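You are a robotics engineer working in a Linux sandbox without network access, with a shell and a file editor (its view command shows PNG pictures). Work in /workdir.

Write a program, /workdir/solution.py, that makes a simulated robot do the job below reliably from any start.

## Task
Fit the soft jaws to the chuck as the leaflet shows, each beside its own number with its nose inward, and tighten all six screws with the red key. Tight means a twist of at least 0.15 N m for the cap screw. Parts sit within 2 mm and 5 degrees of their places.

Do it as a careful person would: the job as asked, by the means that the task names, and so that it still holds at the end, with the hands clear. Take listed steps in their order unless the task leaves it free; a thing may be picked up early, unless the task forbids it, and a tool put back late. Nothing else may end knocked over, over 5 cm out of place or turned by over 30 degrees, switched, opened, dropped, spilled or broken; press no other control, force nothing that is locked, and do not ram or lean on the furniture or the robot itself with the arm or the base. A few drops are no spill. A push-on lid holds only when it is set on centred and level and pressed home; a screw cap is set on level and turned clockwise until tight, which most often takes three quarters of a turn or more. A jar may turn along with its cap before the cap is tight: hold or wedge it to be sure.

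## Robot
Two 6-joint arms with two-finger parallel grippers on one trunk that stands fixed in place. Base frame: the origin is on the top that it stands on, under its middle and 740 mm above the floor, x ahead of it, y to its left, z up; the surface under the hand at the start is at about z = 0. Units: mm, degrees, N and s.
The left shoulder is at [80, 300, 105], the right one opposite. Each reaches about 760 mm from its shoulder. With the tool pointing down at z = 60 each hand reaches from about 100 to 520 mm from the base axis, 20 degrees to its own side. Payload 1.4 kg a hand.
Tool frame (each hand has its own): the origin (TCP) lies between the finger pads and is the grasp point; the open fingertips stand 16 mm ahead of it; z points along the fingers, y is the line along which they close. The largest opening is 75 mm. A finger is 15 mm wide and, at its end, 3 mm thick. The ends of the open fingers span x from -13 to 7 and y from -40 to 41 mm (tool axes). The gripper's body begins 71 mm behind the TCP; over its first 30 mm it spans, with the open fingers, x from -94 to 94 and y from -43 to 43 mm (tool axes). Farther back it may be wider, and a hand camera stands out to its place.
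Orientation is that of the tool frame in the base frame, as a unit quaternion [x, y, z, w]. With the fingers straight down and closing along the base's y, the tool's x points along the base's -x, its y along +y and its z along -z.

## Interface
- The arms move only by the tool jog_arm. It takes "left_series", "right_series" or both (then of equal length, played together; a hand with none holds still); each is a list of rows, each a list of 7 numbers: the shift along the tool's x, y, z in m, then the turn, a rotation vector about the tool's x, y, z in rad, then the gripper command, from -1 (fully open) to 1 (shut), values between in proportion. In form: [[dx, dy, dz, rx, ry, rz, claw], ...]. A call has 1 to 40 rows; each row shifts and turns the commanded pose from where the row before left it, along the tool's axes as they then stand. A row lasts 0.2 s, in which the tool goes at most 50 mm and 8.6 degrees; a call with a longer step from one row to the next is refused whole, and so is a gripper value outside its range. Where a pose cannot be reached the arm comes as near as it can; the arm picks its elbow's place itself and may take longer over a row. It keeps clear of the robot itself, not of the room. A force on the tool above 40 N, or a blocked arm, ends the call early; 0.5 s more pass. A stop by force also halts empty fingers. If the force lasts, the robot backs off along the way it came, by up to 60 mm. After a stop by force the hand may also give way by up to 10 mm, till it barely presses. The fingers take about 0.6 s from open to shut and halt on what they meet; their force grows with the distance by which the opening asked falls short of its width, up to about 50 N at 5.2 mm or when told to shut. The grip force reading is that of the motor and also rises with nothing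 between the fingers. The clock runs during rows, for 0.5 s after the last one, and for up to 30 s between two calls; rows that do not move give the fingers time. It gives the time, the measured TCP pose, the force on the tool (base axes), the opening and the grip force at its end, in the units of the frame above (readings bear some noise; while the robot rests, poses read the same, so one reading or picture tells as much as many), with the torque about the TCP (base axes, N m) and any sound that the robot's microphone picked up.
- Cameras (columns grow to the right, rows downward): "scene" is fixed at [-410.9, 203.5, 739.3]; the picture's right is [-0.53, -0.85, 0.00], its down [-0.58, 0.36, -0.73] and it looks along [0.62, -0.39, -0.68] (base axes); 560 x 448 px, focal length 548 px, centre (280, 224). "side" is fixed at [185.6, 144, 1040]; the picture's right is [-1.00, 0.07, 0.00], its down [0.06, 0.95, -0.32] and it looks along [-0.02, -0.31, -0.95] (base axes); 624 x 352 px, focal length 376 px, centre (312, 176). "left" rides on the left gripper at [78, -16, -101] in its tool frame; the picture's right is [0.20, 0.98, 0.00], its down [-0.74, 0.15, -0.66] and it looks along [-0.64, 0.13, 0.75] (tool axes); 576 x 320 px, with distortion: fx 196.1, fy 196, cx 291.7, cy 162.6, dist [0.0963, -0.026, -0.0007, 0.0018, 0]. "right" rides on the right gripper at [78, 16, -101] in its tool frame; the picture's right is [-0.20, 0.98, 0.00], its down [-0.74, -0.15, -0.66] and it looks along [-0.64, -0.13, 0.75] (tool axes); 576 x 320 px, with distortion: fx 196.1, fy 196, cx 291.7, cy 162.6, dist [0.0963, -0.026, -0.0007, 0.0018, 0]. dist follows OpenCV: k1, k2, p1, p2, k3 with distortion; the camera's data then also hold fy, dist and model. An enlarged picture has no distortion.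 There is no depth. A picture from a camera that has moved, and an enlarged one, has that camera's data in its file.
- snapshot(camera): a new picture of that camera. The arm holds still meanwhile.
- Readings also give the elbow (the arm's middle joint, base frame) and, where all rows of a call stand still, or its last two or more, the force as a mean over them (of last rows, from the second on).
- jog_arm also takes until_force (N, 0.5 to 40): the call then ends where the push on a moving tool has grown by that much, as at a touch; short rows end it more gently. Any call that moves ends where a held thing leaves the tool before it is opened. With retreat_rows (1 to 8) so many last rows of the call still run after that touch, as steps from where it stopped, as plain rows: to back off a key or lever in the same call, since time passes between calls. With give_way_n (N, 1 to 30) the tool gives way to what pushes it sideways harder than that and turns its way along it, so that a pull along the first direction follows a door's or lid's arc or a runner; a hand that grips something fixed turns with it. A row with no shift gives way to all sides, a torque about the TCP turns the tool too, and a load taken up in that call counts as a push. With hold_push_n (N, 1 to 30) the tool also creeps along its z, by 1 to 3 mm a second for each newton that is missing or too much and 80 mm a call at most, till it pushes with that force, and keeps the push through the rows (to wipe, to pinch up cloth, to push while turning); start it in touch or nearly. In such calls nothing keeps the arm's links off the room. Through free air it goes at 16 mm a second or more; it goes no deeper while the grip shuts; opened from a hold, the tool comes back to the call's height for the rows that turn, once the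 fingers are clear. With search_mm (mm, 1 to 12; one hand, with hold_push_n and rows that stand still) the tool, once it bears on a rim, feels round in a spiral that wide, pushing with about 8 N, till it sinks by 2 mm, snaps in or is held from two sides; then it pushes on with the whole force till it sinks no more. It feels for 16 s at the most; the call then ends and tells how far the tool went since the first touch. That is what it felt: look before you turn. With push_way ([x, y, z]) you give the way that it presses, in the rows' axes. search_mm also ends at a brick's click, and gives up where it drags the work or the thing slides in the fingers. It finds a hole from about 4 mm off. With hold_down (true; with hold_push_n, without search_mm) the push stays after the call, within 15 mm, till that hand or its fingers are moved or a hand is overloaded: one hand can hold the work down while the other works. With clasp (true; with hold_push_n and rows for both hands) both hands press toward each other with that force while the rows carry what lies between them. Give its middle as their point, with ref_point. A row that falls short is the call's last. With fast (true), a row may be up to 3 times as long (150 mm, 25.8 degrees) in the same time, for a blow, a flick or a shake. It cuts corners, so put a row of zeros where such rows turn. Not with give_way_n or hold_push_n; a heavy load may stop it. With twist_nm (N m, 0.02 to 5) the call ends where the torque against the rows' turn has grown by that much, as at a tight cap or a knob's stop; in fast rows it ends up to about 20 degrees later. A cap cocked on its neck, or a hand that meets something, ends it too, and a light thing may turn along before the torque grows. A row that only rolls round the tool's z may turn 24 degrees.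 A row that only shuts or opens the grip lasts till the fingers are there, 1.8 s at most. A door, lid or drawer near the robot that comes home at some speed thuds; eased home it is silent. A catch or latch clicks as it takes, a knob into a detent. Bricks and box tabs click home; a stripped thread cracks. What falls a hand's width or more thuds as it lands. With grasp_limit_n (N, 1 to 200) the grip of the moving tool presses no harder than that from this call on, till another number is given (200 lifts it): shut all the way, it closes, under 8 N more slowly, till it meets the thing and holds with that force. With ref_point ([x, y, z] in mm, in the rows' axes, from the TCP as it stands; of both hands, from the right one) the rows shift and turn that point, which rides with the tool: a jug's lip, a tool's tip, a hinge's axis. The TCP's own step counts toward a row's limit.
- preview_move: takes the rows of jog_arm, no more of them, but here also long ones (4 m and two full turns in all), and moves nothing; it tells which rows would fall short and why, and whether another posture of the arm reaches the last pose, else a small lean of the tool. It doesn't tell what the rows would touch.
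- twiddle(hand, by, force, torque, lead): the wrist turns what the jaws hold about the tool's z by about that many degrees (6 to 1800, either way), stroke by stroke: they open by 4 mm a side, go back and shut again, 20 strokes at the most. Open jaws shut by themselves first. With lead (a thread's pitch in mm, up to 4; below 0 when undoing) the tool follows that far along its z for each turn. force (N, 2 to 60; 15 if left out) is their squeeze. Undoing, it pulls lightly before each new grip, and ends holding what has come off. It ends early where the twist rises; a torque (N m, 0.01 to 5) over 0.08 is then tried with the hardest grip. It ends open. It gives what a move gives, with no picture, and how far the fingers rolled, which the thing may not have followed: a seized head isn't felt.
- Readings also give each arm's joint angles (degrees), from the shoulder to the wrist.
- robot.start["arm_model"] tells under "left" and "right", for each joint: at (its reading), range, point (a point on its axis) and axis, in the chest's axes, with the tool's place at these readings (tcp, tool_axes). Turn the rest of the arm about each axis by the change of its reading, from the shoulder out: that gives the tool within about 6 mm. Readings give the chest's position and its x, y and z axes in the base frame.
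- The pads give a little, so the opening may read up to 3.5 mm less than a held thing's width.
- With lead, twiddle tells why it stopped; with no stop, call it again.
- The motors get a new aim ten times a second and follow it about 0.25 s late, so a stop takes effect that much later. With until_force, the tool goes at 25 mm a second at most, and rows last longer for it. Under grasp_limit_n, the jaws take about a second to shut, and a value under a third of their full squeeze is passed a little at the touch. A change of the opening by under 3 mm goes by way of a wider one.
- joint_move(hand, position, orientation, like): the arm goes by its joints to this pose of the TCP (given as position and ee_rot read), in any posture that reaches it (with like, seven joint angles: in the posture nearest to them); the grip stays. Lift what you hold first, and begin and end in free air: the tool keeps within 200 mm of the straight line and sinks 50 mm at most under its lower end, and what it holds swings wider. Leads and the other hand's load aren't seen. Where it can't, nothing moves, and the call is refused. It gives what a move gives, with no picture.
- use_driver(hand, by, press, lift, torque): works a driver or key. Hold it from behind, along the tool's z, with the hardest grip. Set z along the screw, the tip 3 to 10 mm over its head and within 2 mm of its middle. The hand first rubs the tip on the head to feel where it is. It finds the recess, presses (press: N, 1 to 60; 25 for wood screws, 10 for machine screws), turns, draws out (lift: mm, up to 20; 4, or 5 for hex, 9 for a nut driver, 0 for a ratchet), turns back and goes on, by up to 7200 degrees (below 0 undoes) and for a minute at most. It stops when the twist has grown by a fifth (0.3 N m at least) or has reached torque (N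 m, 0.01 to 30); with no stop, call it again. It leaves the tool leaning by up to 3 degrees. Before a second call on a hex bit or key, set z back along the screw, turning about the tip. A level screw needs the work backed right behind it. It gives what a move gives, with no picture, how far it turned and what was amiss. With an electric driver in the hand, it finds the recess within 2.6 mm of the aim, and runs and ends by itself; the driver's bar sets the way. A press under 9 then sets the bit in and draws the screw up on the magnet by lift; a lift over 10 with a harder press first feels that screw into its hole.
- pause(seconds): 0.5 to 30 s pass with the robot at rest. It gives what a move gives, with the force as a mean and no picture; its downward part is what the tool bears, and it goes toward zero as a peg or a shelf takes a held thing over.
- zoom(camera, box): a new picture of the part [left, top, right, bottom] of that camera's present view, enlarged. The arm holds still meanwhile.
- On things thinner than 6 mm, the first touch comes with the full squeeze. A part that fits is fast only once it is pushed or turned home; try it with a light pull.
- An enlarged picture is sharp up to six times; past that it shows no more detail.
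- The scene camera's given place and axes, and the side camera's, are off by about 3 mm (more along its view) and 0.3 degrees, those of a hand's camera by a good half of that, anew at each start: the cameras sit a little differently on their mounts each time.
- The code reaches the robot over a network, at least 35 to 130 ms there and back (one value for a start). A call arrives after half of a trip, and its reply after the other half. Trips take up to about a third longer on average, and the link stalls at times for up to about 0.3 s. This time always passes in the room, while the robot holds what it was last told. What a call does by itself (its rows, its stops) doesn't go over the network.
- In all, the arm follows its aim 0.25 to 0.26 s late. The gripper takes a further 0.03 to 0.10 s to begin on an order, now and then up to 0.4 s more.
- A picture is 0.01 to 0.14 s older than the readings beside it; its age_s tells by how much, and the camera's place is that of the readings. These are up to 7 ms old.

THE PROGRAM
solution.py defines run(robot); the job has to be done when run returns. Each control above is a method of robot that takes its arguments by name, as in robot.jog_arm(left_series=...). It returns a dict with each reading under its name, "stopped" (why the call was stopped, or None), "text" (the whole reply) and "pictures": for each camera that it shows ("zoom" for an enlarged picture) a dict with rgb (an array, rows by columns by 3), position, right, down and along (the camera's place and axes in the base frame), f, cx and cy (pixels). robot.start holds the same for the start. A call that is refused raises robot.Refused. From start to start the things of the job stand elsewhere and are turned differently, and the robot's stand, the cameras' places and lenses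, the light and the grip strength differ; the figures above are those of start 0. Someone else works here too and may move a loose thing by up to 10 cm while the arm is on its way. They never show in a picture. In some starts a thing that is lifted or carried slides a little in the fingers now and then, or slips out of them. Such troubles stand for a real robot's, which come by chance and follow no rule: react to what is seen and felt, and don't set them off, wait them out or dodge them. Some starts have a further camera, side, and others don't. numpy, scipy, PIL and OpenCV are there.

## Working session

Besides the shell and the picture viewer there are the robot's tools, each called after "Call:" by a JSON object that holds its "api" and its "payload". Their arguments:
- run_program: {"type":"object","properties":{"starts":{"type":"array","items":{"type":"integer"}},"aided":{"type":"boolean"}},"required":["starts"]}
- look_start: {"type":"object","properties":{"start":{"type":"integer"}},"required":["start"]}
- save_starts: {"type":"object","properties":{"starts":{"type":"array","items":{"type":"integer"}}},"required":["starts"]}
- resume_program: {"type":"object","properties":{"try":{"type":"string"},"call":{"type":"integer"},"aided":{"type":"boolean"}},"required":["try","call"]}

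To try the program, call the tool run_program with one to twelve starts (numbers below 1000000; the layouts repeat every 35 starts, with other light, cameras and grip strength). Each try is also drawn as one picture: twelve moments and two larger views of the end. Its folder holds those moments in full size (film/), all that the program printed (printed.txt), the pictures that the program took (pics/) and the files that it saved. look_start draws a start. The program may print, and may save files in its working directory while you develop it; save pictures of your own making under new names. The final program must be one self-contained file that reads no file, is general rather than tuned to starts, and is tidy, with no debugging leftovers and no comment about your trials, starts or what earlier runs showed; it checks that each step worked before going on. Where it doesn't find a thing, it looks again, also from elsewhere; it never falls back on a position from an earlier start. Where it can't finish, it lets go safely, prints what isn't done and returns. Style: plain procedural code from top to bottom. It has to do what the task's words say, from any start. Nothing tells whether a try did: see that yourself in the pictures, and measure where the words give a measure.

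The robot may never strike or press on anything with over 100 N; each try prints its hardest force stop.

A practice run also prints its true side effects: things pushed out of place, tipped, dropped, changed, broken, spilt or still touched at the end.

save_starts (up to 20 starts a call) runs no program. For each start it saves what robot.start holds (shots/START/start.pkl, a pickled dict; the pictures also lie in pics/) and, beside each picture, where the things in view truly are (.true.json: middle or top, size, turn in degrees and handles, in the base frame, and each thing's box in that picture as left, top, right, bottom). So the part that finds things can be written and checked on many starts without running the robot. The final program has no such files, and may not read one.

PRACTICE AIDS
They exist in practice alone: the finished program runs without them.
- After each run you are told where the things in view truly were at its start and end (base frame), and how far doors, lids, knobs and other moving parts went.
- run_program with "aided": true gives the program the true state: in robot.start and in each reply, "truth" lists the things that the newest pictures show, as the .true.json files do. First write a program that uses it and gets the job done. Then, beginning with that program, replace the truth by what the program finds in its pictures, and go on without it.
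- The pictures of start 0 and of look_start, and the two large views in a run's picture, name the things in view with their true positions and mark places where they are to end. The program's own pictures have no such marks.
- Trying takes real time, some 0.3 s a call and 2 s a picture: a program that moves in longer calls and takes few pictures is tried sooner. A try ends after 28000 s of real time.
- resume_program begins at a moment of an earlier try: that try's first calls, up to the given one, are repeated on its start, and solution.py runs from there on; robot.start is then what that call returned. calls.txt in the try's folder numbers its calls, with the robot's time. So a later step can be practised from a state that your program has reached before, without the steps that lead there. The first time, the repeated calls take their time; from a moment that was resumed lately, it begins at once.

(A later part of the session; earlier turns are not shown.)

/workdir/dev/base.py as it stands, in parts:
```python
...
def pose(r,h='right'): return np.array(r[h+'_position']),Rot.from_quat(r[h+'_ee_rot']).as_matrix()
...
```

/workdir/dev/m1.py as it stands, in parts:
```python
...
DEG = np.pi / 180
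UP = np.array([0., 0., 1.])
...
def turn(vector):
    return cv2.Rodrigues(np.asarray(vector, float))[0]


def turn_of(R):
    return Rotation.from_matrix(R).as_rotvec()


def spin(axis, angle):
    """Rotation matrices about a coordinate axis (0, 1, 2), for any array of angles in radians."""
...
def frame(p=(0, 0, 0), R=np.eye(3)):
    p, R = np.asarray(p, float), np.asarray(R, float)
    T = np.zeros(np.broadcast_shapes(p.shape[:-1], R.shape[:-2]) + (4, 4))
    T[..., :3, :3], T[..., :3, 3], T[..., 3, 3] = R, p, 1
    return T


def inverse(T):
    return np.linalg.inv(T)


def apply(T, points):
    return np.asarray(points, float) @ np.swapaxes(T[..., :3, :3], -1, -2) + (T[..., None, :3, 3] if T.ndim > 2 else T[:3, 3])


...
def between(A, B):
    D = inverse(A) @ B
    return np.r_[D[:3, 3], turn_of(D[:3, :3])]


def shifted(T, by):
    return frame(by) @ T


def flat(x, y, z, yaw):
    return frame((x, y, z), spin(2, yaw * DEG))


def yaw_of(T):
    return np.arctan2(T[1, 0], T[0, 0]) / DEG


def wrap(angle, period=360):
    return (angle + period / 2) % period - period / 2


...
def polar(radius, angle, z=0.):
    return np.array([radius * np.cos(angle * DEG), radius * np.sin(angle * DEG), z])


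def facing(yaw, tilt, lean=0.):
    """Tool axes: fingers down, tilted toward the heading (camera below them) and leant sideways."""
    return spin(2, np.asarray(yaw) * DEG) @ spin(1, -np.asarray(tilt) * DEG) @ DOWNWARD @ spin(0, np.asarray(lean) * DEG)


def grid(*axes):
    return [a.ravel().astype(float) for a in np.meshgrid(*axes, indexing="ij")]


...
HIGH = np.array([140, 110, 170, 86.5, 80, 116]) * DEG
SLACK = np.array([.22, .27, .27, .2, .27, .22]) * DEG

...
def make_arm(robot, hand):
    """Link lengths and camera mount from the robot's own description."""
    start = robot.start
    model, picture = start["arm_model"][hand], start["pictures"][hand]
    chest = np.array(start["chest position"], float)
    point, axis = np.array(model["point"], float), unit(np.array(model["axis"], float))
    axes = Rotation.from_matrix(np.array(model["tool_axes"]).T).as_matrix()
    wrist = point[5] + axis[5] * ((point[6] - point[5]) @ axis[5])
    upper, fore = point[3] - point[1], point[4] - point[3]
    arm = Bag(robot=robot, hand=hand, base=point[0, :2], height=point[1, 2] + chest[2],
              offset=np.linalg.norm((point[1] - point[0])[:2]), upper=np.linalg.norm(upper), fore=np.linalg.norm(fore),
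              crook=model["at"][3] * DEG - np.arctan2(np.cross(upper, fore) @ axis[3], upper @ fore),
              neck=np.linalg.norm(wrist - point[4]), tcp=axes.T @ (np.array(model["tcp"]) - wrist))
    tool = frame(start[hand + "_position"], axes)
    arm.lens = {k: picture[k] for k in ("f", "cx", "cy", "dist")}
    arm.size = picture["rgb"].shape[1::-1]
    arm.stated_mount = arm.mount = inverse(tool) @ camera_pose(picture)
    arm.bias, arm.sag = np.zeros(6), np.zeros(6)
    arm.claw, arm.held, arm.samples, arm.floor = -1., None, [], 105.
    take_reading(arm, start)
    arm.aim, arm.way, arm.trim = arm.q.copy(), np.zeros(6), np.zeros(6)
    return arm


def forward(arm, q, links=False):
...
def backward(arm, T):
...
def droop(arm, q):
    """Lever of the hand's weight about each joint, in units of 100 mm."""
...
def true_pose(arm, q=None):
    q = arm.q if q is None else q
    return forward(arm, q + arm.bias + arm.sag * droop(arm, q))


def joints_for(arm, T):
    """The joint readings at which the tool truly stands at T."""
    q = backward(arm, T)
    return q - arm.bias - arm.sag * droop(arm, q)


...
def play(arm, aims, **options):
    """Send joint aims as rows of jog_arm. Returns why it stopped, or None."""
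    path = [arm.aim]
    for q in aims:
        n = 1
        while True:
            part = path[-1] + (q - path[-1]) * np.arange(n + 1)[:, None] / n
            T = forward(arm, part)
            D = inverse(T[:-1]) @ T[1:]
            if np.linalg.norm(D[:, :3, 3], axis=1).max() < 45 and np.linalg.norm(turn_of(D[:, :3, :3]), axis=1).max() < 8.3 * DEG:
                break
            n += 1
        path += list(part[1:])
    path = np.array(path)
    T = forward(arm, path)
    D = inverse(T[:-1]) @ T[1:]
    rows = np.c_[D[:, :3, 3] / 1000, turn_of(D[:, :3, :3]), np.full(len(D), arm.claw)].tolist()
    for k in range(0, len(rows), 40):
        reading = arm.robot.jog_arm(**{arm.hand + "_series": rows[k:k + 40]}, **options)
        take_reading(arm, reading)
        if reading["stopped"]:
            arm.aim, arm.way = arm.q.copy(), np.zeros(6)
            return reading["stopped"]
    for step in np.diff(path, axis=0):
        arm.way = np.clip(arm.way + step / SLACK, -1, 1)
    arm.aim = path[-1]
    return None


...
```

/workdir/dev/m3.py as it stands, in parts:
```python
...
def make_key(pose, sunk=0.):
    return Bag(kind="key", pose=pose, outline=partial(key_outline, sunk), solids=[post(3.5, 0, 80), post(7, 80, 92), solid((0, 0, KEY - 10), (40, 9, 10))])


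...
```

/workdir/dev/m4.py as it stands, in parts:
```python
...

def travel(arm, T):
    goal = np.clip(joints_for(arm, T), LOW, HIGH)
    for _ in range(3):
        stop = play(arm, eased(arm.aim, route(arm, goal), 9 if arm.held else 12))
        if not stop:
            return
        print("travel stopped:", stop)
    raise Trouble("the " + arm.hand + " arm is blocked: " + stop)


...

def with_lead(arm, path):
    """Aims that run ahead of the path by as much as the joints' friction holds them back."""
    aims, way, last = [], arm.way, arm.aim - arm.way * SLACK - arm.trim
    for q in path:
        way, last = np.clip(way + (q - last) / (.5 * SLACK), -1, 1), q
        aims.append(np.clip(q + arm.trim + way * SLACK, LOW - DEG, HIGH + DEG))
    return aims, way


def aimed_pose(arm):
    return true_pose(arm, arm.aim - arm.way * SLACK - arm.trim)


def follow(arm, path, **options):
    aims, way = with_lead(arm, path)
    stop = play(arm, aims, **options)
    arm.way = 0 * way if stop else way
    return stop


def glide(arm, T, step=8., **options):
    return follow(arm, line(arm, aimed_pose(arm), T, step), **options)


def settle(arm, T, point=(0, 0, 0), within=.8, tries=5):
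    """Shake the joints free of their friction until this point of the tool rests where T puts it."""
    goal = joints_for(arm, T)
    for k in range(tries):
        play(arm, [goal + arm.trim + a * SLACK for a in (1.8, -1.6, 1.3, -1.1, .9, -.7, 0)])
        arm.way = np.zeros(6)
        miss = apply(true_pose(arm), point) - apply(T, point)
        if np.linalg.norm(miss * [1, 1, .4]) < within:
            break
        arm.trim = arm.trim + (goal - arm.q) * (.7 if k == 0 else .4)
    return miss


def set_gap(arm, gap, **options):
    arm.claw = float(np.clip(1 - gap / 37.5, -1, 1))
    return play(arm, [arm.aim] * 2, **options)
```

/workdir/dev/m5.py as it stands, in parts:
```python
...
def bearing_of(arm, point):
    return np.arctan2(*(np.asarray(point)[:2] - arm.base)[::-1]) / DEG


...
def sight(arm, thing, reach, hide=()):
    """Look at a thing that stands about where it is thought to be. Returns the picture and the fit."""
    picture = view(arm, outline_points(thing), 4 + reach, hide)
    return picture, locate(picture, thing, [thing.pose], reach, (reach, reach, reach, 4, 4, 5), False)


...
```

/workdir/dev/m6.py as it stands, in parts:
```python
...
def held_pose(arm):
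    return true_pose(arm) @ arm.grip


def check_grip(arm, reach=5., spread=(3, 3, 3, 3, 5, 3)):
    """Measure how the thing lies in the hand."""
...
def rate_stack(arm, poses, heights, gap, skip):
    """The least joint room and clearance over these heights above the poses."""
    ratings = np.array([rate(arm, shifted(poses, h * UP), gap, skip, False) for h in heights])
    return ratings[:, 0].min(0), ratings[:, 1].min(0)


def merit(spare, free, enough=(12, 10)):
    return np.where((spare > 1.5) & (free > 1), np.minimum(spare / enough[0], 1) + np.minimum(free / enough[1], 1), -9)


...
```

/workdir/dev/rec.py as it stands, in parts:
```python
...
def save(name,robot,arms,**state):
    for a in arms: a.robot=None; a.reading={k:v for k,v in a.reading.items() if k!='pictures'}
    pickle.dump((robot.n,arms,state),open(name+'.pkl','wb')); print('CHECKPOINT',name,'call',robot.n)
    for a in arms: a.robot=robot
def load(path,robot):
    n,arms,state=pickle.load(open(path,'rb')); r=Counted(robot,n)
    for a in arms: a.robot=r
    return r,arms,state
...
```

```bash
cat /workdir/runs/020*/printed.txt
```

```text
feel [ 0.  0. -1.] [28.    1.99 -1.99] [-1.74 -1.53 -1.46 -1.29 -1.22  0.1   1.51] [0.3, 0.1, 1.1]
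feel [ 0. -1.  0.] [-2.44 14.92 -7.61] [-1.01 -0.89 -0.34 -0.6  -0.33  0.91  2.42] [1.2, -0.4, -0.5]
feel [0. 1. 0.] [ -1.37 -15.54  -7.29] [ 0.11 -0.67 -1.05 -0.41  0.12  1.54] [-2.1, 0.8, -1.8]
feel [1. 0. 0.] [-26.91   0.12  -6.63] [-1.73 -2.14 -1.48 -1.92 -0.95 -0.12  1.41] [1.6, 0.2, 0.0]
feel [-1.  0.  0.] [36.63 -1.66 -7.24] [-0.03 -0.1   1.09  0.34  1.5   2.63] [-0.9, -1.2, -0.2]
centre [14.41 -0.31] -1.9853676873168382 widths 30.458755033141472 63.54721972546896
0 strategy 0 off 0 hover [0.72 1.59 0.47] mid [-1.16 -2.25 -3.77] end [-1.3  -2.09 -4.26] IN [-2.8, -1.7, 1.7]
1 strategy 1 off 0 hover [1.33 0.46 0.52] mid [-1.54 -2.19 -2.61] end [-1.25 -1.78 -4.24] IN [-0.3, -1.9, 1.9]
2 strategy 2 off 0 hover [ 1.32 -0.4   0.52] mid [-1.65 -2.47 -3.3 ] end [-1.83 -1.95 -4.  ] IN [-0.8, -1.1, -0.4]
3 strategy 3 off 0 hover [ 1.81 -0.38  1.7 ] mid [-1.6  -1.76 -2.56] end [-2.13 -1.66 -4.29] IN [-1.3, -0.6, -0.1]
4 strategy 0 off 1 hover [ 0.92 -1.58  0.86] mid [-2.18 -1.76 -0.88] end [-2.   -1.82 -4.31] IN [-0.7, 0.3, -0.8]
5 strategy 1 off 1 hover [ 2.71 -0.2   0.32] mid [-2.09 -2.38 -1.83] end [-2.37 -1.62 -4.41] IN [-0.8, -0.7, -1.2]
6 strategy 2 off 1 hover [1.35 2.82 0.16] mid [-2.11 -1.82 -0.33] end [-2.03 -1.36 -4.31] IN [-0.1, -0.5, 1.0]
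7 strategy 3 off 1 hover [1.67 0.94 0.29] mid [-2.55 -0.89 -3.84] end [-2.44 -0.96 -4.35] IN [-2.1, -0.9, 0.8]
feel [ 0.  0. -1.] [28.38  0.42 -1.17] [-2.44 -1.08  0.32] [0.6, 0.3, 0.7]
[([415.0, -221.0, 81.0], 71.0, 0), ([405.0, -231.0, 157.0], 69.0, 1)]
8 strategy 0 off 2 hover [ 3.42 -0.24  0.46] mid [-0.42  0.12 -0.01] end [-3.13  1.02 -0.08]  [-0.4, -1.2, 0.9]
9 strategy 1 off 2 hover [ 2.4   1.28 -0.07] mid [ 0.4  -0.37  0.4 ] end [-4.66  2.73 -0.08]  [1.0, -0.6, 0.5]
10 strategy 2 off 2 hover [ 2.36 -4.28 -0.3 ] mid [-0.26 -4.57  0.38] end [-2.93 -1.44 -4.33] IN [0.2, 0.1, -1.0]
11 strategy 3 off 2 hover [ 1.4   0.43 -0.09] mid [-2.91 -0.84 -4.49] end [-3.04 -1.36 -4.6 ] IN [-0.8, -0.3, 1.4]
12 strategy 0 off 0 hover [ 2.37  0.22 -0.25] mid [-2.99 -1.26 -2.23] end [-3.14 -0.98 -4.55] IN [-0.8, -0.1, -1.1]
13 strategy 1 off 0 hover [ 1.45 -0.49 -0.01] mid [ 0.32 -2.29  0.59] end [-3.23 -0.98 -4.44] IN [-1.1, -0.6, -1.0]
14 strategy 2 off 0 hover [ 2.7  -0.07 -0.17] mid [-3.19 -1.26 -3.93] end [-2.82 -1.16 -4.82] IN [0.6, -0.6, -0.9]
15 strategy 3 off 0 hover [ 2.7  -0.17  0.03] mid [-2.55  2.44  0.3 ] end [-3.92  1.44  0.04]  [-1.4, 0.1, 1.0]
feel [ 0.  0. -1.] [30.24  0.5  -0.3 ] [-2.67 -1.15  0.37] [0.9, -0.4, 2.1]
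[([415.0, -221.0, 80.0], -42.0, 0), ([403.0, -234.0, 155.0], 69.0, 1)]
16 strategy 0 off 1 hover [ 1.65 -0.41 -0.9 ] mid [-0.44 -0.95 -0.42] end [-3.63 -0.93 -4.2 ] IN [0.6, -0.1, -0.7]
17 strategy 1 off 1 hover [ 2.33  0.25 -0.52] mid [ 0.58 -2.36 -0.09] end [-3.78 -0.92 -5.05] IN [0.3, 0.1, 0.6]
18 strategy 2 off 1 hover [ 4.96  1.34 -0.68] mid [ 2.3  -1.69  0.04] end [-2.52  1.39 -0.22]  [-0.9, -0.3, 0.4]
19 strategy 3 off 1 hover [ 2.38 -0.62 -0.33] mid [-2.17  2.91 -0.12] end [-4.2   1.52 -0.35]  [-0.3, -0.7, 0.7]
20 strategy 0 off 2 hover [ 2.81 -0.07 -0.55] mid [-0.48 -2.28  0.2 ] end [-4.18 -0.71 -4.36] IN [0.5, -0.2, -0.6]
21 strategy 1 off 2 hover [ 2.23 -0.99 -0.28] mid [ 0.73 -2.2   0.4 ] end [-4.36 -0.59 -3.79] IN [-0.1, -0.7, -1.2]
22 strategy 2 off 2 hover [ 5.98 -0.41 -0.51] mid [ 6.33 -5.61 -5.08] end [ 4.38 -3.29 -5.14] IN [0.2, -0.5, 0.6]
23 strategy 3 off 2 hover [ 1.98  1.25 -0.04] mid [-2.75  1.9   0.56] end [-4.73  1.8   0.13]  [-1.0, -0.2, 1.3]
feel [ 0.  0. -1.] [33.21 -0.98 -4.35] [-2.53 -2.21 -3.52 -3.09 -1.7  -0.05] [1.1, -1.7, 2.6]
[([415.0, -221.0, 80.0], -50.0, 0), ([403.0, -236.0, 151.0], 69.0, 2)]
24 strategy 0 off 0 hover [ 4.21 -0.1  -0.94] mid [ 4.26  0.61 -1.03] end [ 1.43  5.5  -1.23]  [-1.2, -1.7, 1.1]
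25 strategy 1 off 0 hover [ 4.93  0.88 -0.64] mid [ 4.68 -0.54 -0.75] end [ 2.05  4.79 -1.24]  [-1.3, -1.2, 1.3]
26 strategy 2 off 0 hover [ 5.26  1.5  -1.14] mid [ 5.06 -2.02 -0.66] end [ 3.3  -1.09 -1.17]  [-2.5, -1.7, 3.5]
27 strategy 3 off 0 hover [ 4.72 -0.84 -0.92] mid [ 3.11  3.4  -0.81] end [ 2.17  4.56 -0.85]  [-2.2, -1.8, 2.2]
28 strategy 0 off 1 hover [ 4.9   0.71 -1.08] mid [ 3.37 -0.06 -0.14] end [ 2.56  2.03 -0.78]  [-2.1, -0.4, 2.7]
29 strategy 1 off 1 hover [ 6.11 -0.48 -0.91] mid [ 4.29 -0.62 -0.31] end [ 2.92 -0.53 -0.81]  [-3.9, -2.4, 3.7]
30 strategy 2 off 1 hover [ 4.29  1.   -0.79] mid [ 3.24 -0.42 -0.08] end [ 2.7   0.28 -0.76]  [-3.1, -0.1, 4.4]
31 strategy 3 off 1 hover [ 3.95 -0.04 -0.81] mid [ 2.1   2.41 -0.25] end [ 1.67  3.04 -0.37]  [-1.9, -1.0, 2.2]
feel [ 0.  0. -1.] [31.49  0.39 -3.81] [-2.81 -1.34  0.04] [0.5, -0.9, 2.8]
[([415.0, -221.0, 80.0], -48.0, 0), ([402.0, -237.0, 149.0], 69.0, 4)]
32 strategy 0 off 2 hover [ 5.27 -1.94 -1.13] mid [ 2.16 -1.89 -0.17] end [ 1.7  -1.66 -0.57]  [-2.6, -1.6, 0.7]
33 strategy 1 off 2 hover [ 4.77  2.92 -1.36] mid [ 3.23  1.49 -0.48] end [ 0.79  5.32 -0.73]  [-1.1, -0.8, 1.8]
34 strategy 2 off 2 hover [ 3.53 -2.32 -0.94] mid [ 4.18 -3.17 -0.26] end [ 1.31 -1.29 -0.57]  [-2.1, -1.3, 4.0]
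35 strategy 3 off 2 hover [ 6.41  2.84 -0.61] mid [ 1.62  4.96 -0.36] end [ 0.37  6.31 -0.43]  [-1.3, -2.0, 0.4]
36 strategy 0 off 0 hover [ 4.37  0.78 -0.77] mid [ 1.6   2.75 -0.25] end [ 0.27  5.45 -0.37]  [-1.1, 0.1, 1.5]
37 strategy 1 off 0 hover [ 3.38  1.33 -0.47] mid [ 1.85  1.63 -0.07] end [ 2.11  2.05 -0.45]  [-3.8, -1.0, 2.8]
38 strategy 2 off 0 hover [ 4.32  0.42 -0.55] mid [2.23 0.46 0.25] end [ 0.65  1.13 -0.15]  [-4.6, -1.3, 2.3]
39 strategy 3 off 0 hover [ 4.69  1.47 -0.42] mid [0.22 3.68 0.17] end [ 0.38  4.09 -0.14]  [-1.4, 0.4, 2.4]
feel [ 0.  0. -1.] [32.19  1.41 -3.21] [-2.52 -1.25  0.1 ] [0.0, -1.1, 2.4]
[([415.0, -221.0, 80.0], -45.0, 0), ([400.0, -240.0, 147.0], 69.0, 4)]
40 strategy 0 off 1 hover [ 3.23  0.9  -0.76] mid [ 0.78  1.09 -0.03] end [ 0.71  1.28 -0.4 ]  [-2.0, -0.7, 1.7]
41 strategy 1 off 1 hover [ 5.5   0.86 -0.63] mid [ 0.79 -0.22  0.14] end [ 0.32  0.94 -0.35]  [-2.3, -0.5, 2.7]
42 strategy 2 off 1 hover [ 4.86  0.56 -0.59] mid [ 2.14 -1.28  0.07] end [ 0.17  0.91 -0.25]  [-2.6, -0.6, 1.6]
43 strategy 3 off 1 hover [ 5.75  0.56 -0.59] mid [ 0.44  1.93 -0.27] end [0.3  1.96 0.07]  [0.9, -0.4, -0.8]
44 strategy 0 off 2 hover [ 3.52  1.6  -0.49] mid [0.39 3.51 0.11] end [-0.77  6.35 -0.07]  [0.3, -0.9, 2.8]
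45 strategy 1 off 2 hover [ 4.08 -0.26 -0.38] mid [ 0.32 -1.7   0.16] end [-1.48 -0.49 -0.15]  [-1.1, -0.3, 2.0]
46 strategy 2 off 2 hover [ 4.19  1.22 -0.32] mid [0.6  2.34 0.49] end [-0.23  3.    0.05]  [-3.1, -1.2, 3.4]
47 strategy 3 off 2 hover [ 4.22  1.59 -0.38] mid [-1.39  6.34  0.44] end [-1.55  6.68  0.22]  [-1.0, -1.1, 1.2]
feel [ 0.  0. -1.] [32.5   0.02 -2.69] [-2.73 -1.47  0.02] [0.2, -0.8, 2.0]
[([415.0, -221.0, 80.0], -45.0, 0), ([399.0, -242.0, 146.0], 69.0, 5)]
```

```bash
cd /workdir/runs; for d in 011_* 012_* 013_* 015_* 018_* 019_* 020_*; do echo $d $(stat -c %y $d/solution.py | cut -c12-19) $(stat -c %y $d/printed.txt | cut -c12-19) first $(ls -tr $d/pics | head -1 | xargs -I{} stat -c %y $d/pics/{} | cut -c12-19) last $(ls -t $d/pics | head -1 | xargs -I{} stat -c %y $d/pics/{} | cut -c12-19) $(tail -1 $d/calls.txt) $(ls $d/*.pkl 2>/dev/null | xargs -r stat -c %y | cut -c12-19); done
```

```text
011_start0 17:48:54 17:49:22 first 00:00:00 last 00:00:00 15 41.5 s zoom 17:49:22
011_start11 17:48:53 17:49:21 first 00:00:00 last 00:00:00 14 40.5 s zoom 17:49:21
011_start19 17:48:39 17:49:06 first 00:00:00 last 00:00:00 14 40.3 s zoom 17:49:06
011_start21 17:48:53 17:49:20 first 00:00:00 last 00:00:00 14 41.9 s zoom 17:49:20
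011_start22 17:48:40 17:49:06 first 00:00:00 last 00:00:00 14 40.5 s zoom 17:49:06
011_start25 17:48:57 17:49:25 first 00:00:00 last 00:00:00 15 42.5 s zoom 17:49:25
011_start27 17:48:39 17:49:04 first 00:00:00 last 00:00:00 14 40.0 s zoom 17:49:04
011_start8 17:48:39 17:49:04 first 00:00:00 last 00:00:00 14 39.8 s zoom 17:49:04
012_start22 17:52:41 17:53:39 first 00:00:00 last 00:00:00 44 79.0 s zoom 17:53:39
012_start25 17:52:44 17:53:46 first 00:00:00 last 00:00:00 48 89.2 s zoom 17:53:46
012_start5 17:52:41 17:53:43 first 00:00:00 last 00:00:00 48 92.1 s zoom 17:53:43
013_start5 17:55:05 17:57:38 first 00:00:00 last 00:00:00 139 217.4 s zoom 17:57:38
015_start5 18:01:59 18:03:53 first 00:00:00 last 00:00:00 246 366.8 s zoom 18:03:53
018_start5 18:12:13 18:20:03 first 00:00:00 last 00:00:00 409 839.1 s jog_arm 18:20:03
019_start5 18:26:05 18:30:42 first 00:00:00 last 00:00:00 313 760.4 s zoom 18:30:42
020_start5 18:36:01 18:47:43 first 00:00:00 last 00:00:00 554 1196.5 s zoom
```

```bash
cd /workdir; python - <<'EOF'
import re
def sub(f,a,b):
    s=open(f).read(); assert a in s,(f,a); open(f,'w').write(s.replace(a,b))
sub('dev/m1.py',"arm.bias, arm.sag = np.zeros(6), np.zeros(6)","arm.bias, arm.sag, arm.lift = np.zeros(6), np.zeros(6), 0.")
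sub('dev/m1.py',"arm.aim, arm.way, arm.trim = arm.q.copy(), np.zeros(6), np.zeros(6)","arm.aim, arm.way = arm.q.copy(), np.zeros(6)")
sub('dev/m1.py',"return forward(arm, q + arm.bias + arm.sag * droop(arm, q))","return shifted(forward(arm, q + arm.bias + arm.sag * droop(arm, q)), arm.lift * UP)")
sub('dev/m1.py',"    q = backward(arm, T)\n    return q - arm.bias","    q = backward(arm, shifted(T, -arm.lift * UP))\n    return q - arm.bias")
sub('dev/m4.py',"arm.aim - arm.way * SLACK - arm.trim\n","arm.aim - arm.way * SLACK\n")
sub('dev/m4.py',"q + arm.trim + way * SLACK","q + way * SLACK")
sub('dev/m4.py',"arm.aim - arm.way * SLACK - arm.trim)","arm.aim - arm.way * SLACK)")
sub('dev/m4.py',"[goal + arm.trim + a * SLACK","[goal + a * SLACK")
sub('dev/m4.py',"        arm.trim = arm.trim + (goal - arm.q) * (.7 if k == 0 else .4)\n","        heed(arm, .7 if k == 0 else .4)\n")
sub('dev/m4.py',"""        if not stop:
            return
""","""        if not stop:
            return heed(arm, .7)
""")
sub('dev/m4.py',"def travel(arm, T):","""def heed(arm, share):
    \"\"\"In free air the readings show how far the arm's aim has crept from where it is thought to be.\"\"\"
    arm.aim = arm.aim + share * (arm.q + arm.way * SLACK - arm.aim)


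def travel(arm, T):""")
sub('dev/rec.py',"    for a in arms: a.robot=r\n    return r","    for a in arms:\n        a.robot=r\n        if hasattr(a,'trim'): a.aim=a.aim-a.trim; a.lift=0.; del a.trim\n    return r")
EOF
cat > dev/m7.py <<'EOF'
from m6 import *

# ---------------------------------------------------------------- the key

STROKE = 120.


def tip_of(arm):
    return held_pose(arm)[:3, 3]


def steer(arm, stations, **options):
    """Lead the held thing, upright, through these stations: (place of its tip, yaw)."""
    places, yaws = (np.array(a, float) for a in zip(*stations))
    return follow(arm, joints_for(arm, frame(places, spin(2, yaws * DEG)) @ inverse(arm.grip)), **options)


def swing(place, start, end, pace):
    return [(place, yaw) for yaw in np.linspace(start, end, int(np.ceil(abs(end - start) / pace)) + 1)[1:]]


def wiggle(place, yaw, radius, press, sweep, count):
    """Small circles under a light push while the yaw runs over a range, then back to the middle."""
    k = np.arange(count)
    return [(place + polar(radius, 50 * i, -press), yaw + sweep * (.5 - i / count)) for i in k]


def twist_on(arm):
    """The torque about the key's axis."""
    force, moment = (np.array(arm.reading[arm.hand + name], float) for name in ("_ft_force", "_moment"))
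    return (moment + np.cross((true_pose(arm)[:3, 3] - tip_of(arm)) / 1000, force))[2]
EOF
cat > solution.py <<'EOF'
import sys,pickle,time; sys.path.insert(0,'/workdir/dev')
from m7 import *
from rec import *
D6=np.array([1,1,1,DEG,DEG,DEG])
def run(robot):
    robot,(A,L),S=load('/workdir/runs/015_start5/screws.pkl',robot); chuck=S['chuck']; jaws=S['jaws']; screws=S['screws']; key=S['key']
    def truth():
        r=robot.zoom(camera='scene',box=[295,175,388,250])
        print('   truth',[(t['centre'],t['yaw'],t['tilt']) for t in r['truth'] if t['name'][:3] in('cap','t-h') and abs(t['centre'][0]-415)+abs(t['centre'][1]+221)<30])
    yaw,tilt=grid((0,-8,8,16),(45,50,55,60,65,70))
    R=facing(0*tilt,tilt); G=frame([-12,0,100]-R@[0,0,-6],R); P=key.pose@frame(R=spin(2,yaw*DEG))@G
    sp,fr=rate_stack(A,P,(0,25,50),44,[key]); print(np.c_[yaw,tilt,sp,fr][sp>0])
    i=np.argmax(merit(sp,fr,(5,10))-tilt/50-abs(yaw)/50); print(yaw[i],tilt[i]); set_gap(A,44)
    travel(A,shifted(P[i]@frame((0,0,-50)),25*UP))
    p,f=sight(A,key,12); print('hover',f.share,between(key.pose,f.pose)/D6,f.doubt)
    key.pose=flat(*apply(f.pose,(0,0,90))-90*UP,yaw_of(f.pose)); home=key.pose@flat(0,0,0,yaw[i])
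    T=home@G[i]; glide(A,shifted(T,8*UP)@frame((0,0,-30))); heed(A,.6); glide(A,T,5); print('at grasp',between(T,true_pose(A)),A.reading['right_ft_force'])
    set_gap(A,0); print(A.reading['right_grip_force'],A.gap); A.held,A.grip=key,inverse(true_pose(A))@home
    glide(A,shifted(T,55*UP),5); print(A.reading['right_ft_force']); key.outline=make_key(T,1).outline
    g=A.grip.copy(); check_grip(A,4,(1.5,1.5,1.5,1,.7,1)); print(A.grip, between(g,A.grip)/D6)
    J=jaws[0].pose@frame((0,0,30)); b=bearing_of(A,J[:3,3]); y0,y1=b+60,b-60
    nose=apply(J,(27,0,0)); travel(A,flat(*nose+20*UP,y0)@inverse(A.grip))
    save('key',robot,[A,L],home=home,**S)
    steer(A,[(nose+z*UP,y0) for z in (14,9,5,2,-1,-4,-7,-9)]); z0=tip_of(A)[2]; print('jaw top',tip_of(A)-nose,A.reading['right_ft_force'])
    c=apply(J,(13,0,0)); c[2]=z0+6.5
    steer(A,[(nose*[1,1,0]+(z0+z)*UP,y0) for z in (0,5,11)]+[(c+4*UP,y0)]*2); heed(A,.6)
    def held(p,y):
        r=[]
        for s in (1,-1): steer(A,[(p+polar(3.5*s,y+90,1),y)]*2); r.append(tip_of(A))
        print('   hold test',r[0]-p,r[1]-p,np.linalg.norm(r[0]-r[1])); return np.linalg.norm(r[0]-r[1])<3.5
    def seat(c,y): steer(A,[(c+polar(r,60*i,-7),y+a) for i,(a,r) in enumerate(zip((0,4,4,-4,-4,3,0,0),(1.5,1.5,1.5,1.5,1.5,1.5,0,0)))])
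    def search(c):
        for dx,dy in ((0,0),(-4,0),(4,0),(0,4),(0,-4),(-8,0),(8,0)):
            p=c+polar(dx,y0)+polar(dy,y0+90)
            steer(A,[(tip_of(A)*[1,1,0]+(c[2]+z)*UP,y0) for z in (1,4)]+[(p+z*UP,y0) for z in (4,1,-2)]+[(p+polar(2,50*i,-3),y0-2.5*i) for i in range(24)]); seat(p,y0-60); t=tip_of(A); print('search',dx,dy,t-c)
            if t[2]<c[2]-2.5 and held(t,y0-60): return t
    t=search(c); c=t+4.3*UP
    steer(A,[(c+z*UP,y0-60) for z in (-3,0,3)]+swing(c+4*UP,y0-60,y0,7.5)); heed(A,.5)
    t0=time.time()
    for n in range(26):
        hv=tip_of(A)-c
        steer(A,[(c+z*UP,y0+3) for z in (1,-2,-5)]+[(c+polar(r,90*i,-7),y0+a) for i,(a,r) in enumerate(zip((6,6,-3,-3,0),(1.5,1.5,1.5,1.5,0)))]); p0=tip_of(A); print(n,'hover',hv,'in',p0-c,round(twist_on(A),2))
        if p0[2]>c[2]-3:
            seat(c,y0); p0=tip_of(A); print('  again',p0-c)
            if p0[2]>c[2]-3:
                t=search(c)
                if t is None: break
                c=t+4.3*UP; steer(A,[(c+z*UP,y0-60) for z in (-3,0,3)]+swing(c+4*UP,y0-60,y0,7.5)); heed(A,.5); continue
        stop=steer(A,swing(p0-3*UP,y0,y1,7.5 if n<15 else 4),twist_nm=.25); p1=tip_of(A); y=yaw_of(held_pose(A)); print('   end',p1-c,round(wrap(y-y1),1),round(twist_on(A),2),A.reading['right_ft_force'],stop)
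        if stop: break
        R0,R1=spin(2,y0*DEG)[:2,:2],spin(2,y1*DEG)[:2,:2]; e=.5*np.linalg.solve(R0-R1,(p1-p0)[:2])
        steer(A,[(p1+z*UP,y1) for z in (1,4,7)])
        A.grip=A.grip@frame((0,0,170))@frame(R=turn([e[1]/170,-e[0]/170,0]))@frame((0,0,-170))
        c=np.r_[.4*c[:2]+.6*p0[:2]+R0@e,p0[2]+4.3]; print('   e',e)
        steer(A,swing(c+4*UP,y1,y0+3,8)); heed(A,.4)
        if n%5==4: truth()
    print('time',time.time()-t0); truth(); g=A.grip.copy(); check_grip(A,5,(3,3,3,1,1,1)); A.grip=g
    save('tight',robot,[A,L],home=home,**S)
    if stop:
        p=tip_of(A); y=yaw_of(held_pose(A))
        for d in (0,0,1,2,3,4,6,8,10,13,16,20):
            steer(A,[(p-3*UP,y-d)]*2); print('push',d,round(wrap(yaw_of(held_pose(A))-y),2),tip_of(A)-p,round(twist_on(A),2),A.reading['right_moment'],A.reading['right_ft_force'],A.gap)
            if d in (4,10,20): truth()
        print(robot.last['text'])
EOF
```

```text
(no output)
```

Call:
{"api": "resume_program", "payload": {"try": "015_start5", "call": 246, "aided": true}}

```text
start 5: the program crashed; ended at 471 s after 31 calls; force stops 0; side effects: ch key is still touched; picture: runs/021_start5/film.png
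truly, at the start (base frame, mm): soft jaw middle [226.0, 51.0, 15.0], turned 136.0 degrees; soft jaw middle [139.0, -73.0, 15.0], turned -160.0 degrees; soft jaw middle [263.0, -135.0, 15.0], turned -31.0 degrees; cap screw middle [432.0, -352.0, 18.0], turned -99.0 degrees; cap screw middle [457.0, -466.0, 18.0], turned -104.0 degrees; cap screw middle [485.0, -540.0, 18.0], turned 5.0 degrees; cap screw middle [506.0, -336.0, 18.0], turned -76.0 degrees; cap screw middle [555.0, -392.0, 24.0], turned 45.0 degrees; cap screw middle [600.0, -395.0, 18.0], turned -12.0 degrees; g clamp middle [269.0, 382.0, 13.0], turned -60.0 degrees; chuck leaflet middle [557.0, -5.0, 133.0], turned -32.0 degrees
truly, at the end (base frame, mm): soft jaw middle [418.0, -218.0, 77.0], turned 45.0 degrees; soft jaw middle [139.0, -73.0, 15.0], turned -160.0 degrees; soft jaw middle [397.0, -296.0, 77.0], turned -75.0 degrees; cap screw middle [415.0, -221.0, 81.0], turned -15.0 degrees; cap screw middle [457.0, -466.0, 18.0], turned -104.0 degrees; cap screw middle [637.0, -192.0, 5.0], turned 40.0 degrees; cap screw middle [403.0, -317.0, 81.0], turned 66.0 degrees; cap screw middle [396.0, -292.0, 81.0], turned 58.0 degrees; cap screw middle [600.0, -395.0, 18.0], turned -12.0 degrees; t-handle hex key middle [418.0, -210.0, 147.0], turned 15.0 degrees; g clamp middle [269.0, 382.0, 13.0], turned -60.0 degrees; chuck leaflet middle [557.0, -5.0, 133.0], turned -32.0 degrees; duct tape middle [-49.0, 714.0, 24.0], turned -45.0 degrees
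[[ 0.   60.   16.65 31.91]
 [ 0.   65.   30.06 21.23]
 [ 0.   70.   39.73 10.82]
 [-8.   65.   18.13 29.42]
 [-8.   70.   30.36 20.71]
 [ 8.   55.    8.76 40.51]
 [ 8.   60.   26.06 29.35]
 [ 8.   65.   37.23 18.11]
 [ 8.   70.   45.9   6.82]
 [16.   55.   17.   42.13]
 [16.   60.   31.35 31.21]
 [16.   65.   41.63 20.24]
 [16.   70.   49.84  9.32]]
0.0 60.0
hover 0.9468085106382979 [ 0.48 -0.5  -0.89 -0.03 -0.81 -0.29] [1.1  0.17 0.2  0.11 0.29 0.19]
at grasp [-2.62 -0.28 -1.76 -0.   -0.01  0.01] [-0.7, 0.0, 0.3]
59.8 17.1
[-5.6, 1.2, -1.9]
in hand 0.84 47 [-0.73  0.54 -0.92 -0.44 -0.06  0.01] [0.85 0.19 0.17 0.19 0.68 1.  ] gap 17.1
[[-0.49  0.01 -0.87 86.09]
 [ 0.    1.    0.02 -1.33]
 [ 0.87  0.01 -0.49 53.44]
 [ 0.    0.    0.    1.  ]] [-0.73  0.54 -0.92 -0.44 -0.06  0.01]
CHECKPOINT key call 255
jaw top [ 2.48  0.65 -2.96] [1.0, -0.5, 3.0]
search 0 0 [4.15 2.9  1.22]
search -4 0 [ 3.78 -1.07  1.23]
search 4 0 [-0.3   9.28 -5.34]
   hold test [-3.73  5.2   0.68] [-1.84 -0.81  1.03] 6.311162649564881
search 0 4 [1.96 4.87 1.49]
search 0 -4 [ 7.85  3.62 -2.58]
   hold test [-3.23  5.32 -2.22] [-1.6   1.32 -0.96] 4.498089441045632
search -8 0 [ 3.72 -2.7   1.28]
search 8 0 [ 2.61 11.28 -5.05]
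   hold test [-1.11  6.64  0.15] [ 0.27 -0.14 -0.19] 6.928742153321294
Traceback (most recent call last):
  File "solution.py", line 37, in run
    t=search(c); c=t+4.3*UP
                   ~^~~~~~~
TypeError: unsupported operand type(s) for +: 'NoneType' and 'float'
```

```bash
cat /workdir/runs/021*/printed.txt
```

```text
[[ 0.   60.   16.65 31.91]
 [ 0.   65.   30.06 21.23]
 [ 0.   70.   39.73 10.82]
 [-8.   65.   18.13 29.42]
 [-8.   70.   30.36 20.71]
 [ 8.   55.    8.76 40.51]
 [ 8.   60.   26.06 29.35]
 [ 8.   65.   37.23 18.11]
 [ 8.   70.   45.9   6.82]
 [16.   55.   17.   42.13]
 [16.   60.   31.35 31.21]
 [16.   65.   41.63 20.24]
 [16.   70.   49.84  9.32]]
0.0 60.0
hover 0.9468085106382979 [ 0.48 -0.5  -0.89 -0.03 -0.81 -0.29] [1.1  0.17 0.2  0.11 0.29 0.19]
at grasp [-2.62 -0.28 -1.76 -0.   -0.01  0.01] [-0.7, 0.0, 0.3]
59.8 17.1
[-5.6, 1.2, -1.9]
in hand 0.84 47 [-0.73  0.54 -0.92 -0.44 -0.06  0.01] [0.85 0.19 0.17 0.19 0.68 1.  ] gap 17.1
[[-0.49  0.01 -0.87 86.09]
 [ 0.    1.    0.02 -1.33]
 [ 0.87  0.01 -0.49 53.44]
 [ 0.    0.    0.    1.  ]] [-0.73  0.54 -0.92 -0.44 -0.06  0.01]
CHECKPOINT key call 255
jaw top [ 2.48  0.65 -2.96] [1.0, -0.5, 3.0]
search 0 0 [4.15 2.9  1.22]
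search -4 0 [ 3.78 -1.07  1.23]
search 4 0 [-0.3   9.28 -5.34]
   hold test [-3.73  5.2   0.68] [-1.84 -0.81  1.03] 6.311162649564881
search 0 4 [1.96 4.87 1.49]
search 0 -4 [ 7.85  3.62 -2.58]
   hold test [-3.23  5.32 -2.22] [-1.6   1.32 -0.96] 4.498089441045632
search -8 0 [ 3.72 -2.7   1.28]
search 8 0 [ 2.61 11.28 -5.05]
   hold test [-1.11  6.64  0.15] [ 0.27 -0.14 -0.19] 6.928742153321294
Traceback (most recent call last):
  File "solution.py", line 37, in run
    t=search(c); c=t+4.3*UP
                   ~^~~~~~~
TypeError: unsupported operand type(s) for +: 'NoneType' and 'float'
```

```bash
cd /workdir; cat >> dev/m7.py <<'EOF'
EOF
python - <<'EOF'
s=open('/workdir/dev/m4.py').read()
s=s.replace('''def with_lead(arm, path):''','''def levers(arm, q, point):
    """How a point of the tool moves (mm) and turns (rad) per radian of each joint."""
    T, moved = true_pose(arm, q), true_pose(arm, q + 1e-5 * np.eye(6))
    return np.c_[apply(moved, np.array([point], float))[:, 0] - apply(T, point), turn_of(moved[:, :3, :3] @ T[:3, :3].T)].T / 1e-5


def with_lead(arm, path):''')
open('/workdir/dev/m4.py','w').write(s)
EOF
cat > solution.py <<'EOF'
import sys,pickle,time; sys.path.insert(0,'/workdir/dev')
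from m7 import *
from rec import *
def run(robot):
    robot,(A,L),S=load('/workdir/runs/021_start5/key.pkl',robot); jaws=S['jaws']
    J=jaws[0].pose@frame((0,0,30)); b=bearing_of(A,J[:3,3]); nose=apply(J,(26,0,0)); rng=np.random.default_rng(0); D=[]
    def log():
        Jm=levers(A,A.q,(0,0,0)); Jm[:3]/=1000
        D.append(np.r_[(A.aim-A.q)/DEG,Jm.T@np.r_[A.reading['right_ft_force'],A.reading['right_moment']]])
    for y in (60,0,-60):
        T=flat(*nose+20*UP,b+y)@inverse(A.grip); glide(A,T); q=joints_for(A,T)
        for k in range(8):
            play(A,[q+rng.normal(0,.8,6)*DEG]*2); log()
        for z in (10,0,-6,-10,-14,-18,-10,0,20):
            glide(A,flat(*nose+z*UP,b+y)@inverse(A.grip),4); log(); print(y,z,tip_of(A)-nose,A.reading['right_ft_force'],D[-1][:6])
    np.save('D.npy',D)
EOF
```

```text
(no output)
```

Call:
{"api": "resume_program", "payload": {"try": "021_start5", "call": 255}}

```text
start 5: the program ran to its end; ended at 449 s after 54 calls; force stops 0; side effects: ch key is still touched; picture: runs/022_start5/film.png
truly, at the start (base frame, mm): soft jaw middle [226.0, 51.0, 15.0], turned 136.0 degrees; soft jaw middle [139.0, -73.0, 15.0], turned -160.0 degrees; soft jaw middle [263.0, -135.0, 15.0], turned -31.0 degrees; cap screw middle [432.0, -352.0, 18.0], turned -99.0 degrees; cap screw middle [457.0, -466.0, 18.0], turned -104.0 degrees; cap screw middle [485.0, -540.0, 18.0], turned 5.0 degrees; cap screw middle [506.0, -336.0, 18.0], turned -76.0 degrees; cap screw middle [555.0, -392.0, 24.0], turned 45.0 degrees; cap screw middle [600.0, -395.0, 18.0], turned -12.0 degrees; g clamp middle [269.0, 382.0, 13.0], turned -60.0 degrees; chuck leaflet middle [557.0, -5.0, 133.0], turned -32.0 degrees
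truly, at the end (base frame, mm): soft jaw middle [418.0, -218.0, 77.0], turned 45.0 degrees; soft jaw middle [139.0, -73.0, 15.0], turned -160.0 degrees; soft jaw middle [397.0, -296.0, 77.0], turned -75.0 degrees; cap screw middle [415.0, -221.0, 81.0], turned -15.0 degrees; cap screw middle [457.0, -466.0, 18.0], turned -104.0 degrees; cap screw middle [637.0, -192.0, 5.0], turned 40.0 degrees; cap screw middle [403.0, -317.0, 81.0], turned 66.0 degrees; cap screw middle [396.0, -292.0, 81.0], turned 58.0 degrees; cap screw middle [600.0, -395.0, 18.0], turned -12.0 degrees; t-handle hex key middle [406.0, -230.0, 168.0], turned -45.0 degrees; g clamp middle [269.0, 382.0, 13.0], turned -60.0 degrees; chuck leaflet middle [557.0, -5.0, 133.0], turned -32.0 degrees; duct tape middle [-49.0, 714.0, 24.0], turned -45.0 degrees
60 10 [ 0.33 -0.96  9.94] [1.6, 0.2, -0.1] [-0.17 -0.52  0.65 -0.8  -0.39  0.52]
60 0 [ 0.64 -1.08 -0.8 ] [0.9, -0.4, -0.1] [-0.16 -0.35  0.27 -0.34 -0.39  0.39]
60 -6 [ 1.79 -0.71 -2.78] [0.7, -1.0, 1.7] [-0.06 -0.39  1.06 -1.02 -0.09  0.67]
60 -10 [ 1.92  0.67 -3.  ] [0.2, -1.3, 3.3] [-0.02  0.24  0.96 -0.92  0.33  0.56]
60 -14 [ 2.06  1.43 -3.42] [-0.3, -2.0, 6.1] [ 0.07  0.61  1.16 -0.88  0.62 -0.06]
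60 -18 [ 1.55  1.56 -3.54] [0.7, -3.4, 6.1] [ 0.33  0.85  1.58 -1.61  1.02  0.16]
60 -10 [ 1.98  1.69 -2.97] [0.5, -1.4, 1.3] [ 0.32  0.39 -0.03  0.04  1.06 -0.01]
60 0 [1.6  1.44 2.3 ] [-1.3, 0.0, -0.9] [ 0.25  0.11 -0.32  0.07  0.9   0.52]
60 20 [ 1.59  1.75 20.07] [0.9, 0.6, -1.5] [ 0.03  0.2  -0.62  0.46  0.64  0.34]
0 10 [-1.9  -0.29  8.  ] [0.5, 1.0, 0.5] [ 0.26 -0.11 -0.05 -0.33  0.35 -0.22]
0 0 [-1.92  0.31 -1.52] [0.4, -0.3, -0.6] [ 0.09  0.03 -0.13 -0.23  0.2  -0.29]
0 -6 [ 2.18  1.16 -2.14] [-0.7, -0.6, 0.4] [ 0.02  0.11  0.26  0.33  0.06 -0.36]
0 -10 [ 2.42  1.46 -2.33] [-1.7, -1.1, 3.5] [ 0.08  0.47  0.62  0.02  0.27 -0.27]
0 -14 [ 2.43  0.69 -2.54] [-3.2, -1.2, 4.7] [ 0.13  0.96  0.91 -0.35  0.16 -0.26]
0 -18 [ 3.54  1.05 -2.8 ] [-4.4, -1.3, 5.9] [ 0.2   1.45  0.99 -0.22  0.32 -0.25]
0 -10 [ 3.64  1.1  -2.34] [-1.8, -0.8, -0.7] [ 0.08  0.71 -0.41  1.13  0.19 -0.17]
0 0 [-1.14  0.29 -1.63] [-1.2, -1.1, -0.4] [ 0.12  0.25 -0.93  0.58  0.28 -0.16]
0 20 [-1.43  0.78 16.6 ] [-0.4, -0.5, -0.5] [ 0.14  0.3  -0.84  0.43  0.45 -0.14]
-60 10 [-1.07  1.27  8.81] [0.5, 0.5, 0.3] [ 0.01  0.1  -0.36  0.48 -0.08  0.37]
-60 0 [-0.55  1.92 -0.32] [0.2, 0.8, 0.8] [ 0.06  0.19 -0.24  0.62  0.09  0.58]
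-60 -6 [ 0.69  1.26 -2.22] [-0.2, 1.4, 2.3] [ 0.08  0.6   0.03  0.48 -0.21  0.48]
-60 -10 [ 1.64  0.97 -2.43] [-0.5, 1.1, 2.8] [-0.01  0.97  0.24  0.59 -0.5   0.95]
-60 -14 [ 4.79  0.27 -2.78] [-0.8, 1.9, 4.6] [-0.07  1.04  0.52  0.82 -1.23  0.94]
-60 -18 [ 6.42 -0.95 -2.82] [-0.9, 1.1, 4.4] [-0.08  1.5   0.57  1.   -1.73  1.04]
-60 -10 [ 3.21 -1.59 -2.46] [-0.2, -1.6, -0.3] [-0.03  1.14 -0.87  1.53 -1.36  0.73]
-60 0 [-0.52  0.36  0.99] [-1.3, -1.9, -1.7] [-0.13  0.76 -1.14  1.3  -0.51  0.84]
-60 20 [-0.65  1.38 18.81] [0.1, 0.1, -0.8] [ 0.04  0.57 -0.84  0.93 -0.07  0.42]
```

```bash
cd /workdir; python - <<'EOF'
import numpy as np,cv2
D=np.load('runs/022_start5/D.npy'); np.set_printoptions(precision=3,suppress=True,linewidth=200)
for j in range(6):
    x,y=D[:,j],D[:,6+j]; p=np.polyfit(x,y,1); print(j,'K Nm/rad',p[0]*57.3,'offset deg',-p[1]/p[0],'resid',np.std(y-np.polyval(p,x)),'range',x.min(),x.max())
print(D[:17])
EOF
```

```text
0 K Nm/rad -16.324039851844073 offset deg -0.21551275200944597 resid 0.31972601548950663 range -0.2267060845083635 0.36308691612394867
1 K Nm/rad -43.122164641619364 offset deg 0.13637180182566339 resid 0.5038577079808517 range -0.5244449367751506 1.4993704631409734
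2 K Nm/rad -52.32815088715527 offset deg -0.17848201019935428 resid 0.36298825072097307 range -1.140033148729094 1.581481540959841
3 K Nm/rad 7.095745508970354 offset deg -0.15256536677244373 resid 0.18681327644000031 range -1.607370320128614 1.5329317282840147
4 K Nm/rad -5.27898472156815 offset deg 0.3692259435172557 resid 0.0993077401246405 range -1.7307071817870743 1.0563260686067395
5 K Nm/rad -0.9226892282883205 offset deg -0.238016055147945 resid 0.03767195901657501 range -0.3589904461653851 1.0415996593229535
[[ 0.163  0.144 -0.597  0.537 -0.083  0.263  0.314  0.296  0.648  0.33   0.162  0.079]
 [ 0.063  0.114 -0.191 -0.166 -0.206  0.29  -0.032  0.391  0.376  0.057  0.205  0.024]
 [-0.027 -0.522 -0.318 -0.209 -0.142  0.473  0.227  0.246  0.515  0.242  0.136  0.039]
 [ 0.192  0.16   0.379 -0.009 -0.213  0.379  0.095  0.107  0.013 -0.05  -0.021  0.001]
 [ 0.072 -0.453 -0.116 -0.377 -0.049  0.251 -0.153  0.267  0.201 -0.005  0.179 -0.002]
 [-0.149 -0.04  -0.162  0.335  0.319  0.097  0.154 -0.122 -0.333 -0.17  -0.22  -0.024]
 [-0.05  -0.106  0.567 -0.153 -0.13   0.947 -0.135  0.398  0.221 -0.1    0.17  -0.042]
 [ 0.267  0.464 -0.268  0.316  0.489  0.205 -0.167  0.098  0.19   0.105  0.13   0.014]
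 [-0.171 -0.524  0.648 -0.797 -0.386  0.517 -0.065  0.235 -0.175 -0.249  0.01  -0.016]
 [-0.157 -0.353  0.267 -0.34  -0.39   0.393 -0.188  0.148 -0.105 -0.15   0.055 -0.02 ]
 [-0.063 -0.387  1.062 -1.02  -0.094  0.671 -0.426 -0.402 -0.582 -0.169  0.018  0.001]
 [-0.016  0.238  0.957 -0.917  0.33   0.557 -0.471 -0.885 -0.918 -0.093 -0.171  0.04 ]
 [ 0.066  0.608  1.16  -0.882  0.619 -0.058 -0.66  -1.703 -1.583 -0.047 -0.277  0.08 ]
 [ 0.325  0.845  1.581 -1.607  1.025  0.16  -1.197 -1.623 -1.834 -0.314 -0.148 -0.006]
 [ 0.318  0.393 -0.026  0.04   1.056 -0.011 -0.536 -0.285 -0.447 -0.13   0.01   0.013]
 [ 0.246  0.111 -0.321  0.065  0.899  0.524  0.132  0.122  0.436  0.237  0.088  0.013]
 [ 0.026  0.197 -0.618  0.463  0.644  0.343  0.158  0.523  0.273 -0.132  0.088 -0.054]]
```

```bash
cd /workdir; python - <<'EOF'
s=open('/workdir/dev/m4.py').read()
s=s.replace('''def with_lead(arm, path):''','''def pressing(arm, q, point):
    """The change of aim, a millimetre deep, that pushes this point of the tool straight down."""
    rise = levers(arm, q, point)[2]
    return -rise * GIVE / (rise ** 2 @ GIVE)


def with_lead(arm, path):''')
open('/workdir/dev/m4.py','w').write(s)
s=open('/workdir/dev/m1.py').read()
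s=s.replace("SLACK = np.array([.22, .27, .27, .2, .27, .22]) * DEG","SLACK = np.array([.2, .27, .33, .3, .3, .25]) * DEG\nGIVE = np.array([1, 1, 1, 7., 7, 7])")
open('/workdir/dev/m1.py','w').write(s)
s=open('/workdir/dev/m7.py').read()
a=s.index('def steer'); b=s.index('def twist_on')
s=s[:a]+'''def steer(arm, stations, **options):
    """Lead the held thing, upright, through these stations: (place of its origin, yaw, push in mm)."""
    places, yaws, pushes = (np.array(a, float) for a in zip(*stations))
    path = joints_for(arm, frame(places, spin(2, yaws * DEG)) @ inverse(arm.grip))
    return follow(arm, [q + push * pressing(arm, q, arm.grip[:3, 3]) if push else q for q, push in zip(path, pushes)], **options)


def swing(place, start, end, pace, push=0.):
    return [(place, yaw, push) for yaw in np.linspace(start, end, int(np.ceil(abs(end - start) / pace)) + 1)[1:]]


'''+s[b:]
open('/workdir/dev/m7.py','w').write(s)
EOF
cat > solution.py <<'EOF'
import sys,pickle,time; sys.path.insert(0,'/workdir/dev')
from m7 import *
from rec import *
def run(robot):
    robot,(A,L),S=load('/workdir/runs/021_start5/key.pkl',robot); jaws=S['jaws']
    J=jaws[0].pose@frame((0,0,30)); b=bearing_of(A,J[:3,3]); nose=apply(J,(26,0,0)); rng=np.random.default_rng(0); y0=b+60
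    def rel(p,y=y0): return spin(2,-y*DEG)@(tip_of(A)-p)
    steer(A,[(nose+z*UP,y0,0) for z in (14,10,6)]); print('hover',rel(nose+6*UP)); heed(A,.7)
    steer(A,[(nose+3*UP,y0,0)]+[(nose,y0,d) for d in (0,3,6,9,12)]); print('touch',rel(nose),A.reading['right_ft_force']); z0=tip_of(A)[2]; nose[2]=z0
    for d in (4,8,16):
        steer(A,[(nose+polar(2,60*i),y0,d) for i in range(12)]+[(nose,y0,d)]); print('skate',d,rel(nose),A.reading['right_ft_force'])
    steer(A,[(nose+z*UP,y0,0) for z in (0,5,11)])
    c=apply(J,(13,0,0)); c[2]=z0+6.5; known=False
    for n in range(24):
        s=n%2; off=(0,1.5,3)[n//2%3] if known else (0,3,3)[n%3]; p=c+polar(off,rng.uniform(0,360)); y=y0+rng.uniform(-5,5); push=(5,10)[s]
        steer(A,[(p+z*UP,y,0) for z in (5,4,3)]); hv=rel(c+3*UP); heed(A,.6)
        steer(A,[(p+UP,y,0),(p,y,push/2)]+[(p+polar(2.5,55*i),y-2.5*i,push) for i in range(24)]); mid=rel(c)
        y-=57
        steer(A,[(p+polar(r,90*i),y+a,12) for i,(a,r) in enumerate(zip((4,4,-4,-4,0),(1.5,1.5,1.5,1.5,0)))]); t=tip_of(A)
        isin=t[2]<c[2]-2.5
        print(n,'push',push,'off',spin(2,-y0*DEG)@(p-c),'hover',hv,'mid',mid,'end',rel(c),'IN' if isin else '',A.reading['right_ft_force'])
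        if isin:
            r=[]
            for k in (1,-1): steer(A,[(t+polar(4*k,y+90),y,0)]*2); r.append(tip_of(A))
            print('    hold',np.linalg.norm(r[0]-r[1]),r[0][2]-t[2],r[1][2]-t[2]); m=(r[0]+r[1])/2
            if np.linalg.norm(r[0]-r[1])<4: c=np.r_[(c[:2]+m[:2])/2 if known else m[:2],t[2]+4.2]; known=True
        steer(A,[(t*[1,1,0]+(c[2]+z)*UP,y,0) for z in (-2,2,5)]+swing(c+6*UP,y,y0,7))
EOF
```

```text
(no output)
```

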